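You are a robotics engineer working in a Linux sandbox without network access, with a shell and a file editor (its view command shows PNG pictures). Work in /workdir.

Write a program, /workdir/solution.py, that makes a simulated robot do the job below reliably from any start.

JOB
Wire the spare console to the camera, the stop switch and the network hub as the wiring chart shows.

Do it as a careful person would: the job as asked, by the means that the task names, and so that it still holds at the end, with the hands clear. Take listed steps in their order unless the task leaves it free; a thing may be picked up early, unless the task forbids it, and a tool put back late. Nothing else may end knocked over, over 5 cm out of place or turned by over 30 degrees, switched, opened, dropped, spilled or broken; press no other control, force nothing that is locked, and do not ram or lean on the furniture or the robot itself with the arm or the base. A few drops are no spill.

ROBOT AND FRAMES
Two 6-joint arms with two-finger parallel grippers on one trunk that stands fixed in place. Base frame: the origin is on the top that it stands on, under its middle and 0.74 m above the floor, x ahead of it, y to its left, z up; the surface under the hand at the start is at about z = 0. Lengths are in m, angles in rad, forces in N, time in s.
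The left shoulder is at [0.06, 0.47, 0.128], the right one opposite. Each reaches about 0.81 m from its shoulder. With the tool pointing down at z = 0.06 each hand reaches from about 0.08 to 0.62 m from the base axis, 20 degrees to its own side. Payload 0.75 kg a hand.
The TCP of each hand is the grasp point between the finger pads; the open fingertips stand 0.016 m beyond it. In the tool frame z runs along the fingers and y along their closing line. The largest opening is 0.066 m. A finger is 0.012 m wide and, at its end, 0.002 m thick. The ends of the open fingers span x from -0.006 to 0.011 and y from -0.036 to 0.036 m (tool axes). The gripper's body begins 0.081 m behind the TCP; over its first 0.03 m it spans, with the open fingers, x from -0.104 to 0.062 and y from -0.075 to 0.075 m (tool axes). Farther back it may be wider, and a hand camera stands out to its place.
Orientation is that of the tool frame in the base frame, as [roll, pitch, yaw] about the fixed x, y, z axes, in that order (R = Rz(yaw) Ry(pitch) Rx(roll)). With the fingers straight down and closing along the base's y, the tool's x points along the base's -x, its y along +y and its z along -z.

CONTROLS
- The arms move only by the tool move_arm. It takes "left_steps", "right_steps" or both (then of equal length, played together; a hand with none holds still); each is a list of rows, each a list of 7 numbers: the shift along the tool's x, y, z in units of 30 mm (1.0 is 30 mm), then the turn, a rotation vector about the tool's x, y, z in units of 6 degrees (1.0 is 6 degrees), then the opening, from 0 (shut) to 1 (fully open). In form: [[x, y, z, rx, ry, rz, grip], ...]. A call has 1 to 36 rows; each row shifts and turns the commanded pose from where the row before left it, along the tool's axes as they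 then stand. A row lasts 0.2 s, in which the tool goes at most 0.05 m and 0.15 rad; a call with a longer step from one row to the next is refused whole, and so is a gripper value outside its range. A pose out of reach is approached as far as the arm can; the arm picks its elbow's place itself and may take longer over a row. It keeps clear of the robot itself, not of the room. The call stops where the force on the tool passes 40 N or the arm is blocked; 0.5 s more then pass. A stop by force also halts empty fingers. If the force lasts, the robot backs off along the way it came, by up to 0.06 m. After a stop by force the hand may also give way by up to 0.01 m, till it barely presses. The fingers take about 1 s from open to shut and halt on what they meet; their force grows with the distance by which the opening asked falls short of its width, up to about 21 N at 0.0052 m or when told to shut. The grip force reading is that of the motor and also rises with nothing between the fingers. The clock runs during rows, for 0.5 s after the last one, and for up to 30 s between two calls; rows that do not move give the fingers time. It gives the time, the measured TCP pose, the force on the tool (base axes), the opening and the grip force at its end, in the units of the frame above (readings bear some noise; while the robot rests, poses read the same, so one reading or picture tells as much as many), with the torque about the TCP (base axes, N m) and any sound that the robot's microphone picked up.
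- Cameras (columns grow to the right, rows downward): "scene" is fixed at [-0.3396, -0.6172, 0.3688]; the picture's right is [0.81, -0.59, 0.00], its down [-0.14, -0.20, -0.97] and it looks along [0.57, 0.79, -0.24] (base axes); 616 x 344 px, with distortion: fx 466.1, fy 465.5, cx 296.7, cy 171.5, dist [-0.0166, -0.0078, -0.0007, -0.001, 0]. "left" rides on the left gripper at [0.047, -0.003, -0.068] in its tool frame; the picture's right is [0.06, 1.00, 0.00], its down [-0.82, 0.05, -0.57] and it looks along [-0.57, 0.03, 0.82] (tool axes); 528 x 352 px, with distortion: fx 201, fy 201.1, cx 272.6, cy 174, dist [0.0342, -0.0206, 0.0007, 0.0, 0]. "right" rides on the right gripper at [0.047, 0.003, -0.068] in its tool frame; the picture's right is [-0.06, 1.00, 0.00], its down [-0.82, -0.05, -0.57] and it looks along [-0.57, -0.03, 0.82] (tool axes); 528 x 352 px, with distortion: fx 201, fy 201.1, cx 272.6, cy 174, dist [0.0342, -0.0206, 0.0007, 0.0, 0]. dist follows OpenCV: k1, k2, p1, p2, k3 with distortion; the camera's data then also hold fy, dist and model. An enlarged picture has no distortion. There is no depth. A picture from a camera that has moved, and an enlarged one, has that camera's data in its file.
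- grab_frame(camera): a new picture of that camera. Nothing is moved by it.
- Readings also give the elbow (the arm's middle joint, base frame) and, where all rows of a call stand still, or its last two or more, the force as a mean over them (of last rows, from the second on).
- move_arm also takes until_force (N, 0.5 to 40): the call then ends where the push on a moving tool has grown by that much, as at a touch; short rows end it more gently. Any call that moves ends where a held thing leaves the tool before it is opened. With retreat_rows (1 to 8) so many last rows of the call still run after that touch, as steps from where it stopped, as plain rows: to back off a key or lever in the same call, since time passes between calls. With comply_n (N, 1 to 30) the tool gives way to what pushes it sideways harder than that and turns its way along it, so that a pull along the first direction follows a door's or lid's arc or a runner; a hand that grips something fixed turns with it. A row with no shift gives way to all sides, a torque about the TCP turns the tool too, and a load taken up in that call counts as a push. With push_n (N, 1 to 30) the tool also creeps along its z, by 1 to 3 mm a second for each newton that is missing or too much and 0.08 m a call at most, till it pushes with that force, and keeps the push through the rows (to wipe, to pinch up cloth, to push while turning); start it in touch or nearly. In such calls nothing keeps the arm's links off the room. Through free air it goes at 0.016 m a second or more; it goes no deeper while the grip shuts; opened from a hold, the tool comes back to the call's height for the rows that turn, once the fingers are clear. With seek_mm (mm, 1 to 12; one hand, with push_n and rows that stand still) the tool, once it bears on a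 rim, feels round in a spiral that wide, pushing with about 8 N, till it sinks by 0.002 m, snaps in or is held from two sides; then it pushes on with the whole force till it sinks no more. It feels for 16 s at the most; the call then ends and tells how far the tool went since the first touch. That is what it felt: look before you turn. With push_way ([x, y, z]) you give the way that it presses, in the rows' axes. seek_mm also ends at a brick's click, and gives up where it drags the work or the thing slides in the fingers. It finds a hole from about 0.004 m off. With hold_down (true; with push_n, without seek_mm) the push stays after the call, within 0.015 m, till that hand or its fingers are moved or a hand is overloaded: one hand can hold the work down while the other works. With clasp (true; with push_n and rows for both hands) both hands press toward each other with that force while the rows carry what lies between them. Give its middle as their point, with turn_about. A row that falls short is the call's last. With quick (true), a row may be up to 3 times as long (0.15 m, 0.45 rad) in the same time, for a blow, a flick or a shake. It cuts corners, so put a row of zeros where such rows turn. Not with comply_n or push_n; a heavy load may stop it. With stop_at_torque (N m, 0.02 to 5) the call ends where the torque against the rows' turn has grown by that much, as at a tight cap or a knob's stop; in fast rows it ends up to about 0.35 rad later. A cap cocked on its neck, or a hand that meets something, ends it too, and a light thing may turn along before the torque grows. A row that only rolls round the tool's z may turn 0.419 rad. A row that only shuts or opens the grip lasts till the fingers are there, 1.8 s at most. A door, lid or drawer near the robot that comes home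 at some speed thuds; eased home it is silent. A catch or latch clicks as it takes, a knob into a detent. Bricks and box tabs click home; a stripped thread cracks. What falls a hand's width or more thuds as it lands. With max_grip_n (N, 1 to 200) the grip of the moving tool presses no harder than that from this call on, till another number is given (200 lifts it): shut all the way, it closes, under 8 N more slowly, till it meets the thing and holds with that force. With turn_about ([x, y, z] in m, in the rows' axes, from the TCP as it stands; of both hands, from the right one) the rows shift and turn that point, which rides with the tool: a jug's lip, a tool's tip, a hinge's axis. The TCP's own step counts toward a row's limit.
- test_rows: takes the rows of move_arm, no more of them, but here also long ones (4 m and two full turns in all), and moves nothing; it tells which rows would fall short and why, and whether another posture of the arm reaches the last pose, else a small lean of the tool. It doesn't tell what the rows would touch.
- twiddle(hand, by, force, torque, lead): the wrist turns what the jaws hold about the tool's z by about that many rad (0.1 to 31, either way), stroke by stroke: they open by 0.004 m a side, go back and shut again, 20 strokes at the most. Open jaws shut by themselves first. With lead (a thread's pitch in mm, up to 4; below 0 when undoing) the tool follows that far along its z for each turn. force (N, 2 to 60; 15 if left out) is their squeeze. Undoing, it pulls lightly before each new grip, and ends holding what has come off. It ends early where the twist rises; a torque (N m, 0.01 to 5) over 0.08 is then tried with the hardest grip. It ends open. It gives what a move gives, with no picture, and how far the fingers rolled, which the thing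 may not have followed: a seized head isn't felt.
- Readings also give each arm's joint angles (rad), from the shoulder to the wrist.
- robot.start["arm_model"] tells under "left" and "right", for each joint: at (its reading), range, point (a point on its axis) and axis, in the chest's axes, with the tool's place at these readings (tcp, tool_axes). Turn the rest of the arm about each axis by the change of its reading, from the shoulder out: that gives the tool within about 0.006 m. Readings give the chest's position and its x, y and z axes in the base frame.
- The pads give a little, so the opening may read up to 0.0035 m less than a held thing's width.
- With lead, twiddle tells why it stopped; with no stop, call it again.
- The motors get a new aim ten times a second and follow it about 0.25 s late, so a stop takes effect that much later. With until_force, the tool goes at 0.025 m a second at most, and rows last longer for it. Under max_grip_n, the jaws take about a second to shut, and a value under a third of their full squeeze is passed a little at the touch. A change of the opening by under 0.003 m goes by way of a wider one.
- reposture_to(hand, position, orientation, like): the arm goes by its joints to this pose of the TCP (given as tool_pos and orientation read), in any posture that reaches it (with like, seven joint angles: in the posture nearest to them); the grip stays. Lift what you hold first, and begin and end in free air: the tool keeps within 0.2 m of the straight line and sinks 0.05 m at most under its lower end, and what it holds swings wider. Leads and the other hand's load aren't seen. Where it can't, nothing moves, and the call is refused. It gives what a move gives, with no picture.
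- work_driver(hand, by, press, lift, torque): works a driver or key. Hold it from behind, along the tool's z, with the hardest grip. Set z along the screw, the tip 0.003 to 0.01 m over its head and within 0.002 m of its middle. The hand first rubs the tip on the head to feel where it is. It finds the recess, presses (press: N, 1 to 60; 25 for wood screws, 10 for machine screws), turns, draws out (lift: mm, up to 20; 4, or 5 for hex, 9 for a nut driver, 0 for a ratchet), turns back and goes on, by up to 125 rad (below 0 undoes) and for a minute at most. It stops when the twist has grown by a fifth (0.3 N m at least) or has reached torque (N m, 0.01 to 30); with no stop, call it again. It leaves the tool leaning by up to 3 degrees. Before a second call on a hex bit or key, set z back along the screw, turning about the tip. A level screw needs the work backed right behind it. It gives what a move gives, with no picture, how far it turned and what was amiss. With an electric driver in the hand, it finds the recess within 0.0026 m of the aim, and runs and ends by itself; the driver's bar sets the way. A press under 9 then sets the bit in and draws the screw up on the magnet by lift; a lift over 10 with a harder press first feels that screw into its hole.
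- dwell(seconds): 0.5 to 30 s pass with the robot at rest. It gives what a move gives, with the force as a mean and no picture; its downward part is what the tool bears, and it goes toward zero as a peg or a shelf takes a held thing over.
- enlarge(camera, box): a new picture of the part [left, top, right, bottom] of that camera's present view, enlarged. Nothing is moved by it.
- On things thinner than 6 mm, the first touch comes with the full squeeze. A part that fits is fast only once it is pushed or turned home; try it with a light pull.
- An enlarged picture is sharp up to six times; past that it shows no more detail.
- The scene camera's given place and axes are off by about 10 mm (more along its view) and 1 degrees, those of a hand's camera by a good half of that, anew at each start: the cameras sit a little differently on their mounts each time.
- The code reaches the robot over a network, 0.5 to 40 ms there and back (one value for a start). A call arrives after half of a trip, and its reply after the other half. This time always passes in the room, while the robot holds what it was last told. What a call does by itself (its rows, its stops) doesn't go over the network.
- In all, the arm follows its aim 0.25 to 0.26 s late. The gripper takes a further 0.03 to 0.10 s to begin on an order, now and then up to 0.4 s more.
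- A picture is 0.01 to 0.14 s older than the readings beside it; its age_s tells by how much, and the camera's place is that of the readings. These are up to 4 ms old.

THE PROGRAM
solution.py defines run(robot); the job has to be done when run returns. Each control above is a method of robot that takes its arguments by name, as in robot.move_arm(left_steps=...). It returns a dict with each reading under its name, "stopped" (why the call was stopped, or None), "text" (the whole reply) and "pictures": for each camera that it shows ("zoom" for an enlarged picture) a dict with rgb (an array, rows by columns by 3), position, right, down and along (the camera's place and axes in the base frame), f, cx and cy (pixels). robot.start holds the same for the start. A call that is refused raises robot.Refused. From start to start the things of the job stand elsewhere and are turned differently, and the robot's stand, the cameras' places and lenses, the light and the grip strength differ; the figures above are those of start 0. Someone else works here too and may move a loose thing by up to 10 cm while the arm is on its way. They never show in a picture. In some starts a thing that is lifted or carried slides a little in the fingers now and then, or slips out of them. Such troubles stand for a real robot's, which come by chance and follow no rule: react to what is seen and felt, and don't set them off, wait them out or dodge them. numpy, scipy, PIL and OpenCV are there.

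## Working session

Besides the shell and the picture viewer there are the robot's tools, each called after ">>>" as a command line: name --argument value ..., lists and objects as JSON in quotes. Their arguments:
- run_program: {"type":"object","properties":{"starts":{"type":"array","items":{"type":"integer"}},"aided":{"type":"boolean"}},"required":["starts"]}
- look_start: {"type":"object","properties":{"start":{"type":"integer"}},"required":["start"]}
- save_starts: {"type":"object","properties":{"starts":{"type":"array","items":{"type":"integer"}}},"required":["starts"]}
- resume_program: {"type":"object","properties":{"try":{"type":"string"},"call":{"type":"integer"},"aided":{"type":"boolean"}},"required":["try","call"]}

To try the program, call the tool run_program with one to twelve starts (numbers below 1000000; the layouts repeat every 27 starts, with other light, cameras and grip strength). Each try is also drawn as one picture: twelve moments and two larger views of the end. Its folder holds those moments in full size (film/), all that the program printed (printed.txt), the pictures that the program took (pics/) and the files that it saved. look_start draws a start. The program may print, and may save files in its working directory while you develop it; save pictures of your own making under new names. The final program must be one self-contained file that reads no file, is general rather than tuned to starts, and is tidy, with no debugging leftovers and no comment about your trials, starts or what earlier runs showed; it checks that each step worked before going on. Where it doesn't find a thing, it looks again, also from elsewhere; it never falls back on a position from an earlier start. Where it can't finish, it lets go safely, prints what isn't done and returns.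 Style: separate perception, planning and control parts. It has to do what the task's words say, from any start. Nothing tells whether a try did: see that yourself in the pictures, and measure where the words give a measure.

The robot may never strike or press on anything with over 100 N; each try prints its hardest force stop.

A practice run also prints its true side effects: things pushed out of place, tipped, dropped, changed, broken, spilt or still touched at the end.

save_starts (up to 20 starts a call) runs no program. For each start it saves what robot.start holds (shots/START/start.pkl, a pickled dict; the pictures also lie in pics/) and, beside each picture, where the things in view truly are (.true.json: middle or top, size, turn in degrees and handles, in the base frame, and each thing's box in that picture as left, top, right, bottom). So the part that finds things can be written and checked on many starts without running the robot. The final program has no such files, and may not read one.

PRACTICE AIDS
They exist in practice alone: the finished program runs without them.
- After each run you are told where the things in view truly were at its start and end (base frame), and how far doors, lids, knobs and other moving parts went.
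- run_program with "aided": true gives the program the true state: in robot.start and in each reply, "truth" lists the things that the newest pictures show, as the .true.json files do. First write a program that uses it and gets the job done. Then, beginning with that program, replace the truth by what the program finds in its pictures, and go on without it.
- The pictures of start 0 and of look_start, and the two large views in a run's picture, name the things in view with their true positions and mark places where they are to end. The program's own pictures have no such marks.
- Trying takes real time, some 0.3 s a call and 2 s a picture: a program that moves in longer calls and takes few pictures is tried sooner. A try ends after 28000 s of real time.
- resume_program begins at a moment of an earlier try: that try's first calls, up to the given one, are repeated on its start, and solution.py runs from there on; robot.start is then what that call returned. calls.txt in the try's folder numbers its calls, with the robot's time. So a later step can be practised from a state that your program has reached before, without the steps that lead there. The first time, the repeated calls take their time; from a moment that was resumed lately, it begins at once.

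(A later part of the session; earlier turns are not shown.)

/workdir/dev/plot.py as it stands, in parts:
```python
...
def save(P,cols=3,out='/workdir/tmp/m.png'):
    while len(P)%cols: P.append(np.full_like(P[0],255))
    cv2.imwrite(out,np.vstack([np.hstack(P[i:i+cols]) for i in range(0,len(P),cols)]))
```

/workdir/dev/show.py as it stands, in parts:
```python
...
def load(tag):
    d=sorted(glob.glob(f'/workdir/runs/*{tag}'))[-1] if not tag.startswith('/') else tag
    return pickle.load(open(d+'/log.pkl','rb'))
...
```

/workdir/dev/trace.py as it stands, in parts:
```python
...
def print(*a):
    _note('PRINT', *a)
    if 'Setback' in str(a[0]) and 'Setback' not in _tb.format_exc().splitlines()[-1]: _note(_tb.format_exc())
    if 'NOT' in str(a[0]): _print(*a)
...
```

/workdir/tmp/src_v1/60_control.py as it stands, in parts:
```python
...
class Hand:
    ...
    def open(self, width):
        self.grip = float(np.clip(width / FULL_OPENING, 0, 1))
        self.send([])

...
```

>>> run_program --starts '[1000,1001,1002,1003,1004,1005,1006,1007,1008,1009,1010,1011]'

```text
start 1000: the program ran to its end; ended at 607 s after 400 calls; force stops 0; side effects: none; picture: runs/033_start1000/film.png
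truly, at the start (base frame, m): white lead middle [0.271, 0.359, 0.002]; white plug middle [0.393, 0.357, 0.006], turned -118.0 degrees; white plug middle [0.341, 0.26, 0.006], turned -118.0 degrees; red lead middle [0.253, 0.126, 0.002]; red plug middle [0.392, 0.142, 0.007], turned -124.0 degrees; red plug middle [0.331, 0.051, 0.007], turned -124.0 degrees; blue lead middle [0.267, -0.192, 0.003]; blue plug middle [0.373, -0.13, 0.007], turned -86.0 degrees; blue plug middle [0.381, -0.239, 0.007], turned -86.0 degrees; wiring chart middle [0.656, 0.175, 0.183], turned -94.0 degrees
truly, at the end (base frame, m): white lead middle [0.316, 0.162, 0.012]; white plug middle [0.427, 0.27, 0.036], turned -89.0 degrees; white plug middle [0.427, 0.024, 0.036], turned -90.0 degrees; red lead middle [0.325, 0.202, 0.014]; red plug middle [0.436, 0.395, 0.036], turned -90.0 degrees; red plug middle [0.436, 0.076, 0.036], turned -90.0 degrees; blue lead middle [0.317, -0.134, 0.012]; blue plug middle [0.431, -0.028, 0.036], turned -90.0 degrees
white lead into CAMERA DATA: done
white lead into CONSOLE CAMERA: done
red lead into STOP SWITCH OUT: done
red lead into CONSOLE STOP: done
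blue lead into HUB 2: done
blue lead into CONSOLE NET: done

start 1001: the program ran to its end; ended at 742 s after 479 calls; force stops 0; side effects: none; picture: runs/033_start1001/film.png
truly, at the start (base frame, m): white lead middle [0.032, 0.211, 0.002]; white plug middle [0.119, 0.296, 0.006], turned -73.0 degrees; white plug middle [0.152, 0.191, 0.006], turned -73.0 degrees; red lead middle [0.057, -0.128, 0.005]; red plug middle [0.16, -0.01, 0.007], turned -61.0 degrees; red plug middle [0.213, -0.106, 0.007], turned -61.0 degrees; blue lead middle [0.031, -0.214, 0.003]; blue plug middle [0.154, -0.206, 0.007], turned -113.0 degrees; blue plug middle [0.112, -0.307, 0.007], turned -113.0 degrees; wiring chart middle [0.522, -0.067, 0.183], turned -88.0 degrees
truly, at the end (base frame, m): white lead middle [0.166, 0.119, 0.016]; white plug middle [0.277, 0.22, 0.036], turned -90.0 degrees; white plug middle [0.277, -0.026, 0.036], turned -90.0 degrees; red lead middle [0.158, 0.154, 0.013]; red plug middle [0.286, 0.345, 0.036], turned -90.0 degrees; red plug middle [0.286, 0.026, 0.036], turned -90.0 degrees; blue lead middle [0.167, -0.183, 0.013]; blue plug middle [0.281, -0.078, 0.036], turned -90.0 degrees; blue plug middle [0.281, -0.26, 0.036], turned -90.0 degrees; torch middle [0.534, -0.55, 0.022], turned 105.0 degrees; mug middle [0.534, 0.56, 0.048], turned 130.0 degrees; wiring chart middle [0.522, -0.067, 0.183], turned -88.0 degrees
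white lead into CAMERA DATA: done
white lead into CONSOLE CAMERA: done
red lead into STOP SWITCH OUT: done
red lead into CONSOLE STOP: done
blue lead into HUB 2: done
blue lead into CONSOLE NET: done

start 1002: the program ran to its end; ended at 900 s after 567 calls; force stops 0; side effects: none; picture: runs/033_start1002/film.png
truly, at the start (base frame, m): white lead middle [0.004, 0.199, 0.002]; white plug middle [0.094, 0.281, 0.006], turned -75.0 degrees; red lead middle [0.082, -0.177, 0.003]; red plug middle [0.184, -0.096, 0.007], turned -76.0 degrees; red plug middle [0.211, -0.202, 0.007], turned -76.0 degrees; blue lead middle [0.001, -0.218, 0.002]; blue plug middle [0.124, -0.233, 0.008], turned -120.0 degrees; blue plug middle [0.065, -0.325, 0.007], turned -122.0 degrees; mug middle [0.534, 0.51, 0.048], turned 130.0 degrees; torch middle [0.534, -0.6, 0.022], turned 105.0 degrees; wiring chart middle [0.48, 0.06, 0.183], turned -95.0 degrees
truly, at the end (base frame, m): white lead middle [0.165, 0.07, 0.012]; white plug middle [0.277, 0.17, 0.036], turned -90.0 degrees; white plug middle [0.277, -0.076, 0.036], turned -90.0 degrees; red lead middle [0.17, 0.114, 0.013]; red plug middle [0.286, 0.295, 0.036], turned -90.0 degrees; red plug middle [0.286, -0.024, 0.036], turned -90.0 degrees; blue lead middle [0.166, -0.221, 0.012]; blue plug middle [0.281, -0.128, 0.036], turned -90.0 degrees; blue plug middle [0.281, -0.31, 0.036], turned -90.0 degrees; mug middle [0.534, 0.51, 0.048], turned 130.0 degrees; torch middle [0.534, -0.6, 0.022], turned 105.0 degrees; wiring chart middle [0.48, 0.06, 0.183], turned -95.0 degrees
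Setback: the blue plug is not where it was seen.
white lead into CAMERA DATA: done
white lead into CONSOLE CAMERA: done
red lead into STOP SWITCH OUT: done
red lead into CONSOLE STOP: done
blue lead into HUB 2: done
blue lead into CONSOLE NET: done

start 1003: the program ran to its end; ended at 889 s after 574 calls; force stops 0; side effects: none; picture: runs/033_start1003/film.png
truly, at the start (base frame, m): white lead middle [0.247, 0.172, 0.002]; white plug middle [0.346, 0.242, 0.006], turned -82.0 degrees; white plug middle [0.361, 0.133, 0.006], turned -82.0 degrees; red lead middle [0.168, -0.034, 0.003]; red plug middle [0.289, 0.015, 0.007], turned -93.0 degrees; red plug middle [0.284, -0.095, 0.007], turned -93.0 degrees; blue lead middle [0.237, -0.284, 0.003]; blue plug middle [0.352, -0.239, 0.007], turned -95.0 degrees; blue plug middle [0.342, -0.349, 0.007], turned -95.0 degrees; wiring chart middle [0.613, -0.168, 0.183], turned -85.0 degrees
truly, at the end (base frame, m): white lead middle [0.271, 0.051, 0.017]; white plug middle [0.377, 0.169, 0.036], turned -88.0 degrees; white plug middle [0.377, -0.076, 0.036], turned -90.0 degrees; red lead middle [0.265, 0.129, 0.011]; red plug middle [0.386, 0.295, 0.036], turned -90.0 degrees; red plug middle [0.386, -0.024, 0.036], turned -90.0 degrees; blue lead middle [0.268, -0.242, 0.013]; blue plug middle [0.381, -0.129, 0.036], turned -88.0 degrees; blue plug middle [0.381, -0.31, 0.036], turned -90.0 degrees; wiring chart middle [0.613, -0.168, 0.183], turned -85.0 degrees; mug middle [0.634, 0.51, 0.048], turned 130.0 degrees
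Setback: the white plug is not where it was seen.
white lead into CAMERA DATA: done
white lead into CONSOLE CAMERA: done
red lead into STOP SWITCH OUT: done
red lead into CONSOLE STOP: done
blue lead into HUB 2: done
blue lead into CONSOLE NET: done

start 1004: the program ran to its end; ended at 632 s after 419 calls; force stops 0; side effects: none; picture: runs/033_start1004/film.png
truly, at the start (base frame, m): white lead middle [0.264, 0.213, 0.002]; white plug middle [0.342, 0.306, 0.006], turned -67.0 degrees; white plug middle [0.385, 0.205, 0.006], turned -67.0 degrees; red lead middle [0.204, 0.034, 0.003]; red plug middle [0.33, 0.069, 0.007], turned -99.0 degrees; red plug middle [0.312, -0.039, 0.007], turned -99.0 degrees; blue lead middle [0.23, -0.348, 0.003]; blue plug middle [0.321, -0.265, 0.007], turned -74.0 degrees; blue plug middle [0.352, -0.37, 0.007], turned -74.0 degrees; wiring chart middle [0.653, 0.08, 0.183], turned -92.0 degrees
truly, at the end (base frame, m): white lead middle [0.318, 0.122, 0.013]; white plug middle [0.427, 0.22, 0.036], turned -90.0 degrees; white plug middle [0.427, -0.026, 0.036], turned -90.0 degrees; red lead middle [0.321, 0.157, 0.013]; red plug middle [0.436, 0.345, 0.036], turned -90.0 degrees; red plug middle [0.436, 0.026, 0.036], turned -90.0 degrees; blue lead middle [0.316, -0.185, 0.012]; blue plug middle [0.431, -0.078, 0.036], turned -90.0 degrees; blue plug middle [0.431, -0.26, 0.036], turned -90.0 degrees
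white lead into CAMERA DATA: done
white lead into CONSOLE CAMERA: done
red lead into STOP SWITCH OUT: done
red lead into CONSOLE STOP: done
blue lead into HUB 2: done
blue lead into CONSOLE NET: done

start 1005: the program ran to its end; ended at 549 s after 380 calls; force stops 0; side effects: none; picture: runs/033_start1005/film.png
truly, at the start (base frame, m): white lead middle [0.137, 0.117, 0.003]; white plug middle [0.204, 0.219, 0.006], turned -60.0 degrees; white plug middle [0.258, 0.123, 0.006], turned -60.0 degrees; red lead middle [0.229, -0.042, 0.003]; red plug middle [0.349, 0.011, 0.007], turned -92.0 degrees; red plug middle [0.347, -0.099, 0.007], turned -91.0 degrees; blue lead middle [0.29, -0.25, 0.003]; blue plug middle [0.413, -0.244, 0.007], turned -114.0 degrees; blue plug middle [0.369, -0.345, 0.007], turned -114.0 degrees; wiring chart middle [0.666, -0.054, 0.183], turned -87.0 degrees
truly, at the end (base frame, m): white lead middle [0.32, 0.067, 0.013]; white plug middle [0.427, 0.17, 0.036], turned -90.0 degrees; white plug middle [0.427, -0.076, 0.036], turned -90.0 degrees; red lead middle [0.316, 0.111, 0.012]; red plug middle [0.436, 0.295, 0.036], turned -90.0 degrees; red plug middle [0.436, -0.024, 0.036], turned -90.0 degrees; blue lead middle [0.315, -0.229, 0.012]; blue plug middle [0.431, -0.128, 0.036], turned -90.0 degrees; blue plug middle [0.431, -0.31, 0.036], turned -90.0 degrees
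white lead into CAMERA DATA: done
white lead into CONSOLE CAMERA: done
red lead into STOP SWITCH OUT: done
red lead into CONSOLE STOP: done
blue lead into HUB 2: done
blue lead into CONSOLE NET: done

start 1006: the program ran to its end; ended at 674 s after 460 calls; force stops 0; side effects: none; picture: runs/033_start1006/film.png
truly, at the start (base frame, m): white lead middle [0.176, 0.157, 0.002]; white plug middle [0.23, 0.265, 0.006], turned -54.0 degrees; white plug middle [0.295, 0.176, 0.006], turned -54.0 degrees; red lead middle [0.186, 0.027, 0.004]; red plug middle [0.314, 0.054, 0.007], turned -103.0 degrees; red plug middle [0.288, -0.053, 0.007], turned -101.0 degrees; blue lead middle [0.16, -0.177, 0.003]; blue plug middle [0.262, -0.107, 0.007], turned -82.0 degrees; blue plug middle [0.277, -0.216, 0.007], turned -82.0 degrees; wiring chart middle [0.601, -0.012, 0.183], turned -88.0 degrees
truly, at the end (base frame, m): white lead middle [0.268, 0.171, 0.016]; white plug middle [0.377, 0.27, 0.036], turned -90.0 degrees; white plug middle [0.377, 0.024, 0.036], turned -90.0 degrees; red lead middle [0.285, 0.193, 0.015]; red plug middle [0.386, 0.395, 0.036], turned -90.0 degrees; red plug middle [0.386, 0.076, 0.036], turned -90.0 degrees; blue lead middle [0.271, -0.099, 0.013]; blue plug middle [0.381, -0.028, 0.036], turned -90.0 degrees; blue plug middle [0.381, -0.21, 0.036], turned -90.0 degrees; torch middle [0.634, -0.5, 0.022], turned 105.0 degrees
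white lead into CAMERA DATA: done
white lead into CONSOLE CAMERA: done
red lead into STOP SWITCH OUT: done
red lead into CONSOLE STOP: done
blue lead into HUB 2: done
blue lead into CONSOLE NET: done

start 1007: the program ran to its end; ended at 643 s after 430 calls; force stops 0; side effects: none; picture: runs/033_start1007/film.png
truly, at the start (base frame, m): white lead middle [0.177, 0.246, 0.002]; white plug middle [0.277, 0.314, 0.006], turned -83.0 degrees; white plug middle [0.291, 0.205, 0.006], turned -83.0 degrees; red lead middle [0.235, -0.074, 0.003]; red plug middle [0.325, 0.021, 0.007], turned -68.0 degrees; red plug middle [0.365, -0.081, 0.007], turned -69.0 degrees; blue lead middle [0.269, -0.167, 0.005]; blue plug middle [0.403, -0.137, 0.007], turned -120.0 degrees; blue plug middle [0.347, -0.232, 0.007], turned -120.0 degrees; wiring chart middle [0.678, 0.171, 0.183], turned -89.0 degrees
truly, at the end (base frame, m): white lead middle [0.322, 0.187, 0.013]; white plug middle [0.427, 0.27, 0.036], turned -90.0 degrees; white plug middle [0.427, 0.024, 0.036], turned -90.0 degrees; red lead middle [0.318, 0.219, 0.013]; red plug middle [0.436, 0.395, 0.036], turned -90.0 degrees; red plug middle [0.436, 0.076, 0.036], turned -90.0 degrees; blue lead middle [0.323, -0.157, 0.015]; blue plug middle [0.431, -0.028, 0.036], turned -90.0 degrees
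white lead into CAMERA DATA: done
white lead into CONSOLE CAMERA: done
red lead into STOP SWITCH OUT: done
red lead into CONSOLE STOP: done
blue lead into HUB 2: done
blue lead into CONSOLE NET: done

start 1008: the program ran to its end; ended at 672 s after 453 calls; force stops 0; side effects: none; picture: runs/033_start1008/film.png
truly, at the start (base frame, m): white lead middle [0.235, 0.212, 0.002]; white plug middle [0.354, 0.189, 0.006], turned -128.0 degrees; white plug middle [0.286, 0.102, 0.006], turned -128.0 degrees; red lead middle [0.221, -0.041, 0.003]; red plug middle [0.347, -0.006, 0.007], turned -99.0 degrees; red plug middle [0.33, -0.114, 0.007], turned -99.0 degrees; blue lead middle [0.139, -0.236, 0.003]; blue plug middle [0.263, -0.235, 0.007], turned -116.0 degrees; blue plug middle [0.215, -0.334, 0.007], turned -116.0 degrees; wiring chart middle [0.596, 0.008, 0.183], turned -100.0 degrees
truly, at the end (base frame, m): white lead middle [0.279, 0.092, 0.012]; white plug middle [0.377, 0.17, 0.036], turned -90.0 degrees; white plug middle [0.377, -0.076, 0.036], turned -90.0 degrees; red lead middle [0.278, 0.099, 0.013]; red plug middle [0.386, 0.295, 0.036], turned -90.0 degrees; red plug middle [0.386, -0.024, 0.036], turned -90.0 degrees; blue lead middle [0.276, -0.189, 0.014]; blue plug middle [0.381, -0.128, 0.036], turned -90.0 degrees; blue plug middle [0.381, -0.31, 0.036], turned -91.0 degrees; mug middle [0.634, 0.51, 0.048], turned 130.0 degrees
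white lead into CAMERA DATA: done
white lead into CONSOLE CAMERA: done
red lead into STOP SWITCH OUT: done
red lead into CONSOLE STOP: done
blue lead into HUB 2: done
blue lead into CONSOLE NET: done

start 1009: the program ran to its end; ended at 668 s after 452 calls; force stops 0; side effects: none; picture: runs/033_start1009/film.png
truly, at the start (base frame, m): white lead middle [0.287, 0.3, 0.002]; white plug middle [0.376, 0.382, 0.006], turned -74.0 degrees; white plug middle [0.406, 0.276, 0.006], turned -75.0 degrees; red lead middle [0.292, -0.048, 0.004]; red plug middle [0.405, 0.019, 0.007], turned -83.0 degrees; red plug middle [0.418, -0.091, 0.007], turned -84.0 degrees; blue lead middle [0.289, -0.167, 0.003]; blue plug middle [0.411, -0.151, 0.007], turned -110.0 degrees; blue plug middle [0.375, -0.255, 0.007], turned -109.0 degrees; wiring chart middle [0.612, 0.06, 0.183], turned -88.0 degrees
truly, at the end (base frame, m): white lead middle [0.324, 0.19, 0.013]; white plug middle [0.427, 0.27, 0.036], turned -90.0 degrees; white plug middle [0.427, 0.024, 0.036], turned -90.0 degrees; red lead middle [0.318, 0.221, 0.012]; red plug middle [0.436, 0.395, 0.036], turned -90.0 degrees; red plug middle [0.436, 0.076, 0.036], turned -90.0 degrees; blue lead middle [0.316, -0.133, 0.012]; blue plug middle [0.431, -0.028, 0.036], turned -90.0 degrees; blue plug middle [0.431, -0.21, 0.036], turned -90.0 degrees
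white lead into CAMERA DATA: done
white lead into CONSOLE CAMERA: done
red lead into STOP SWITCH OUT: done
red lead into CONSOLE STOP: done
blue lead into HUB 2: done
blue lead into CONSOLE NET: done

start 1010: the program ran to its end; ended at 717 s after 479 calls; force stops 0; side effects: none; picture: runs/033_start1010/film.png
truly, at the start (base frame, m): white lead middle [0.169, 0.187, 0.002]; white plug middle [0.253, 0.277, 0.006], turned -70.0 degrees; white plug middle [0.291, 0.175, 0.006], turned -71.0 degrees; red lead middle [0.249, 0.136, 0.003]; red plug middle [0.377, 0.104, 0.007], turned -129.0 degrees; red plug middle [0.307, 0.018, 0.007], turned -127.0 degrees; blue lead middle [0.243, -0.373, 0.003]; blue plug middle [0.307, -0.267, 0.007], turned -58.0 degrees; blue plug middle [0.366, -0.36, 0.007], turned -58.0 degrees; wiring chart middle [0.598, -0.154, 0.183], turned -82.0 degrees
truly, at the end (base frame, m): white lead middle [0.271, 0.091, 0.013]; white plug middle [0.377, 0.17, 0.036], turned -90.0 degrees; white plug middle [0.377, -0.076, 0.036], turned -90.0 degrees; red lead middle [0.271, 0.114, 0.014]; red plug middle [0.386, 0.295, 0.036], turned -90.0 degrees; red plug middle [0.386, -0.024, 0.036], turned -90.0 degrees; blue lead middle [0.266, -0.237, 0.013]; blue plug middle [0.381, -0.128, 0.036], turned -90.0 degrees; blue plug middle [0.382, -0.31, 0.036], turned -90.0 degrees; wiring chart middle [0.598, -0.154, 0.183], turned -82.0 degrees; mug middle [0.634, 0.51, 0.048], turned 130.0 degrees
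white lead into CAMERA DATA: done
white lead into CONSOLE CAMERA: done
red lead into STOP SWITCH OUT: done
red lead into CONSOLE STOP: done
blue lead into HUB 2: done
blue lead into CONSOLE NET: done

start 1011: the program ran to its end; ended at 650 s after 424 calls; force stops 0; side effects: none; picture: runs/033_start1011/film.png
truly, at the start (base frame, m): white lead middle [0.202, 0.217, 0.003]; white plug middle [0.271, 0.318, 0.006], turned -62.0 degrees; white plug middle [0.323, 0.221, 0.006], turned -62.0 degrees; red lead middle [0.181, 0.062, 0.003]; red plug middle [0.301, 0.113, 0.007], turned -93.0 degrees; red plug middle [0.298, 0.003, 0.007], turned -92.0 degrees; blue lead middle [0.227, -0.156, 0.003]; blue plug middle [0.35, -0.17, 0.007], turned -123.0 degrees; blue plug middle [0.29, -0.262, 0.007], turned -123.0 degrees; wiring chart middle [0.613, 0.181, 0.183], turned -93.0 degrees
truly, at the end (base frame, m): white lead middle [0.268, 0.233, 0.012]; white plug middle [0.377, 0.32, 0.036], turned -90.0 degrees; white plug middle [0.377, 0.074, 0.036], turned -90.0 degrees; red lead middle [0.27, 0.27, 0.012]; red plug middle [0.386, 0.445, 0.036], turned -90.0 degrees; red plug middle [0.386, 0.126, 0.036], turned -90.0 degrees; blue lead middle [0.265, -0.08, 0.013]; blue plug middle [0.381, 0.022, 0.036], turned -90.0 degrees; blue plug middle [0.381, -0.16, 0.036], turned -90.0 degrees; wiring chart middle [0.613, 0.181, 0.183], turned -93.0 degrees; torch middle [0.634, -0.45, 0.022], turned 105.0 degrees
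white lead into CAMERA DATA: done
white lead into CONSOLE CAMERA: done
red lead into STOP SWITCH OUT: done
red lead into CONSOLE STOP: done
blue lead into HUB 2: done
blue lead into CONSOLE NET: done
```

```bash
cd /workdir; md5sum solution.py tmp/final_v1.py; ls runs | tail -15; ls runs/033_start1000 runs/033_start1000/film; ls runs/033_start1000/pics | tail -12
```

```text
f14c5898f9b8632e72d7ffce71a55130  solution.py
f14c5898f9b8632e72d7ffce71a55130  tmp/final_v1.py
032_start223
032_start224
032_start225
033_start1000
033_start1001
033_start1002
033_start1003
033_start1004
033_start1005
033_start1006
033_start1007
033_start1008
033_start1009
033_start1010
033_start1011
runs/033_start1000:
calls.txt
film
film.png
pics
printed.txt
solution.py

runs/033_start1000/film:
00_0s.png
01_27s.png
02_64s.png
03_88s.png
04_110s.png
05_155s.png
06_194s.png
07_271s.png
08_337s.png
09_418s.png
10_573s.png
11_607s.png
430_zoom.json
430_zoom.png
432_zoom.json
432_zoom.png
434_zoom.json
434_zoom.png
437_zoom.json
437_zoom.png
441_zoom.json
441_zoom.png
444_zoom.json
444_zoom.png
```

View /workdir/runs/033_start1000/film.png

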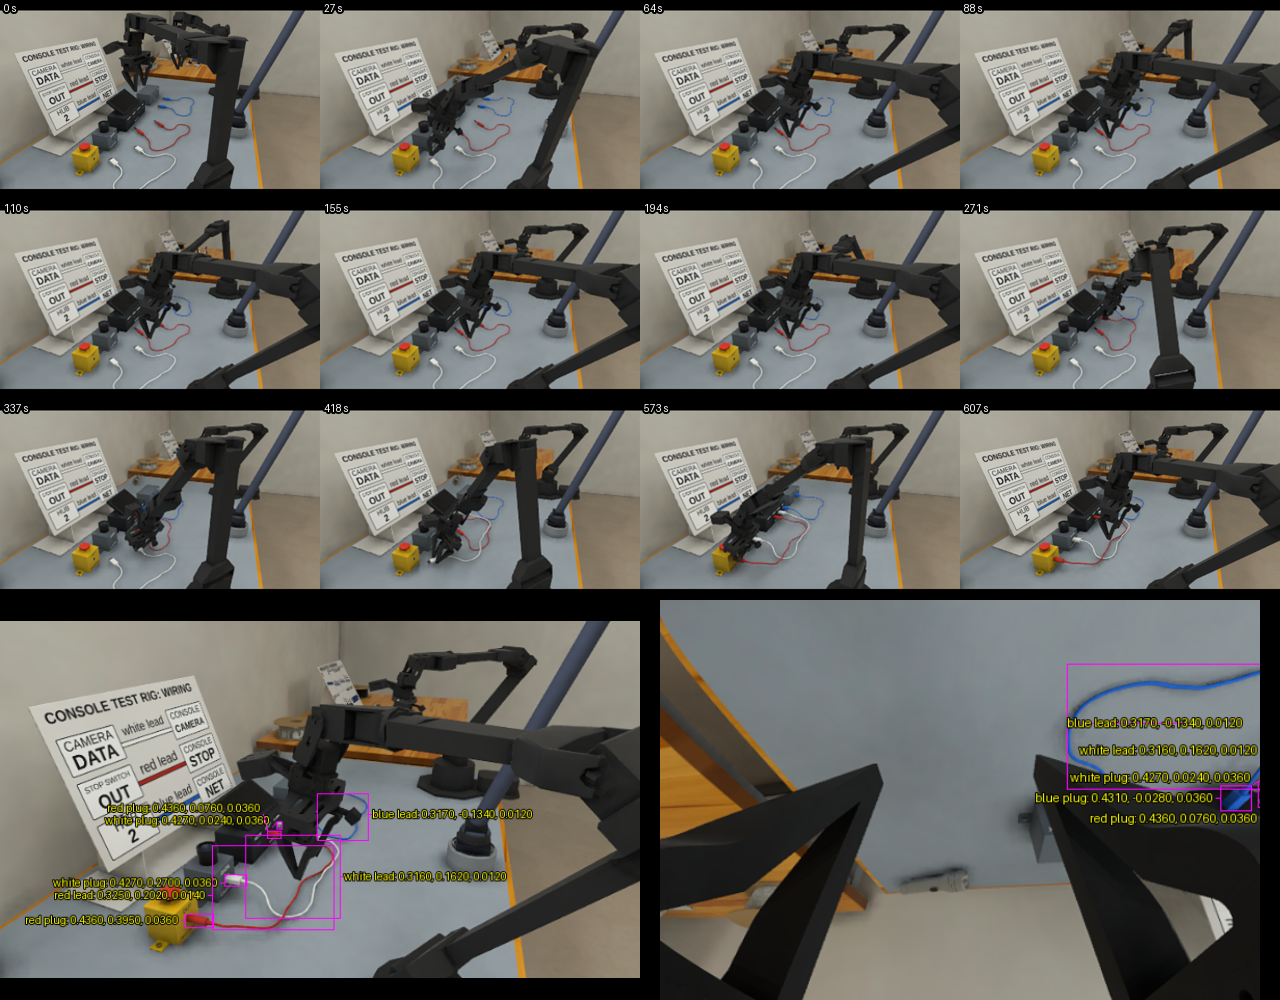

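View /workdir/runs/033_start1007/film.png

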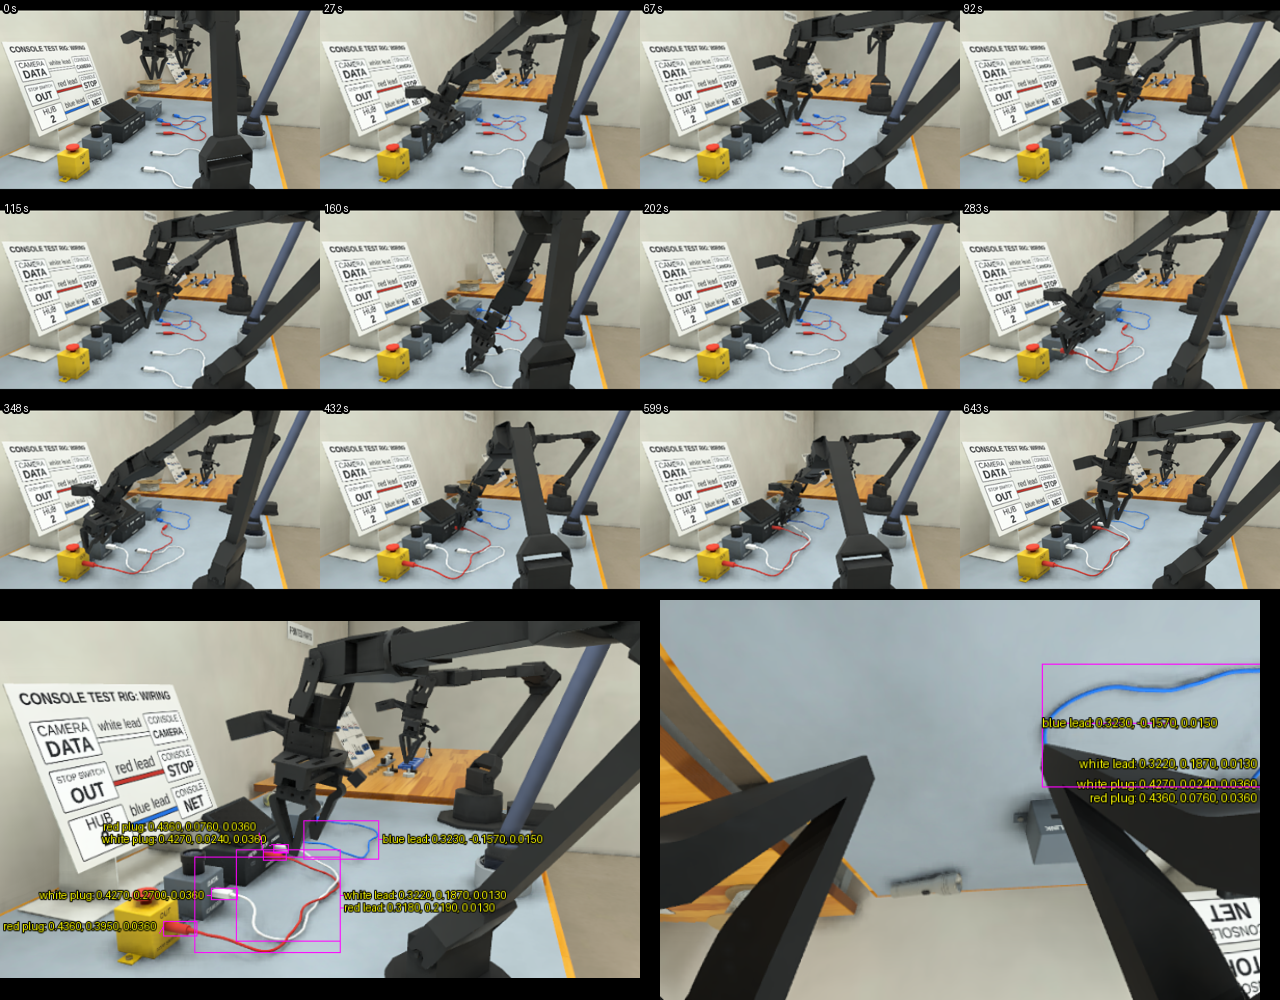

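```bash
cd /workdir; for s in 1000 1007; do echo == $s; cat runs/033_start$s/printed.txt | tail -14; tail -45 runs/033_start$s/calls.txt | cut -c1-130; done
python3 - <<'E'
import json,glob
for s in (1000,1007):
    print(s)
    fs=sorted(glob.glob(f'runs/033_start{s}/pics/*.json'))
    out=[]
    for f in fs:
        d=json.load(open(f))
        p=d.get('position')
        if p and p[1]<-0.12 and p[0]>0: out.append((f.split('/')[-1],[round(x,3) for x in p]))
    print(out[-8:])
E
```

```text
== 1000
white lead into CAMERA DATA: done
white lead into CONSOLE CAMERA: done
red lead into STOP SWITCH OUT: done
red lead into CONSOLE STOP: done
blue lead into HUB 2: done
blue lead into CONSOLE NET: done
356 545.1 s move_arm
357 546.6 s move_arm
358 548.2 s move_arm
359 549.7 s move_arm
360 551.2 s move_arm
361 552.8 s move_arm
362 554.3 s move_arm
363 555.9 s move_arm
364 557.4 s move_arm
365 559.0 s move_arm
366 560.5 s move_arm
367 562.1 s move_arm
368 563.6 s move_arm
369 565.2 s move_arm
370 566.7 s move_arm
371 568.3 s move_arm
372 569.8 s move_arm
373 571.4 s move_arm
374 572.9 s move_arm
375 574.4 s move_arm
376 576.0 s move_arm
377 577.5 s move_arm
378 578.7 s move_arm
379 580.6 s move_arm
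380 582.0 s move_arm
381 583.0 s move_arm
382 583.0 s enlarge
383 584.9 s move_arm
384 585.0 s enlarge
385 587.6 s move_arm
386 587.6 s enlarge
387 589.1 s move_arm
388 590.1 s move_arm
389 590.1 s enlarge
390 593.4 s move_arm
391 596.0 s move_arm
392 596.9 s move_arm
393 597.0 s enlarge
394 599.2 s move_arm
395 600.2 s move_arm
396 600.2 s enlarge
397 601.2 s move_arm
398 602.4 s move_arm
399 603.3 s move_arm
400 606.7 s move_arm
== 1007
white lead into CAMERA DATA: done
white lead into CONSOLE CAMERA: done
red lead into STOP SWITCH OUT: done
red lead into CONSOLE STOP: done
blue lead into HUB 2: done
blue lead into CONSOLE NET: done
386 577.9 s move_arm
387 580.7 s move_arm
388 583.4 s move_arm
389 586.1 s move_arm
390 588.9 s move_arm
391 588.9 s enlarge
392 591.8 s move_arm
393 594.5 s move_arm
394 594.5 s enlarge
395 596.0 s move_arm
396 597.5 s move_arm
397 599.0 s move_arm
398 600.5 s move_arm
399 602.1 s move_arm
400 603.6 s move_arm
401 605.1 s move_arm
402 606.6 s move_arm
403 608.1 s move_arm
404 609.7 s move_arm
405 611.2 s move_arm
406 612.3 s move_arm
407 614.2 s move_arm
408 615.4 s move_arm
409 616.3 s move_arm
410 616.3 s enlarge
411 618.9 s move_arm
412 619.9 s move_arm
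413 619.9 s enlarge
414 621.7 s move_arm
415 622.6 s move_arm
416 622.6 s enlarge
417 625.6 s move_arm
418 626.6 s move_arm
419 626.6 s enlarge
420 629.8 s move_arm
421 630.7 s move_arm
422 633.3 s move_arm
423 634.2 s move_arm
424 634.2 s enlarge
425 636.4 s move_arm
426 636.4 s enlarge
427 637.4 s move_arm
428 638.5 s move_arm
429 639.5 s move_arm
430 642.8 s move_arm
1000
[('185_zoom.json', [0.051, -0.219, 0.382]), ('253_zoom.json', [0.051, -0.22, 0.384]), ('254_zoom.json', [0.051, -0.22, 0.384]), ('309_zoom.json', [0.05, -0.219, 0.382]), ('310_zoom.json', [0.05, -0.219, 0.382]), ('359_zoom.json', [0.052, -0.217, 0.38]), ('360_zoom.json', [0.052, -0.217, 0.38]), ('441_zoom.json', [0.331, -0.211, 0.134])]
1007
[('211_zoom.json', [0.035, -0.227, 0.386]), ('284_zoom.json', [0.037, -0.227, 0.386]), ('285_zoom.json', [0.037, -0.227, 0.387]), ('354_zoom.json', [0.037, -0.227, 0.388]), ('355_zoom.json', [0.036, -0.227, 0.388]), ('412_zoom.json', [0.036, -0.227, 0.388]), ('413_zoom.json', [0.036, -0.227, 0.388]), ('473_zoom.json', [0.325, -0.213, 0.142])]
```

```bash
cd /workdir; ls runs/033_start1007/pics | tail -8; python3 - <<'E'
from PIL import Image
fs=['runs/033_start1000/pics/441_zoom.png','runs/033_start1007/pics/473_zoom.png','runs/033_start1000/pics/444_zoom.png']
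import glob
fs.append(sorted(glob.glob('runs/033_start1007/pics/*_zoom.png'))[-1])
ims=[Image.open(f).convert('RGB') for f in fs]
print([i.size for i in ims])
W=640
ims=[i.resize((W,int(i.height*W/i.width))).rotate(180) for i in ims]
H=max(i.height for i in ims)
o=Image.new('RGB',(2*W,2*H))
for k,i in enumerate(ims): o.paste(i,((k%2)*W,(k//2)*H))
o.save('tmp/hubcheck_033.png')
E
```

```text
464_zoom.json
464_zoom.png
467_zoom.json
467_zoom.png
473_zoom.json
473_zoom.png
475_zoom.json
475_zoom.png
[(528, 354), (528, 354), (528, 354), (528, 354)]
```

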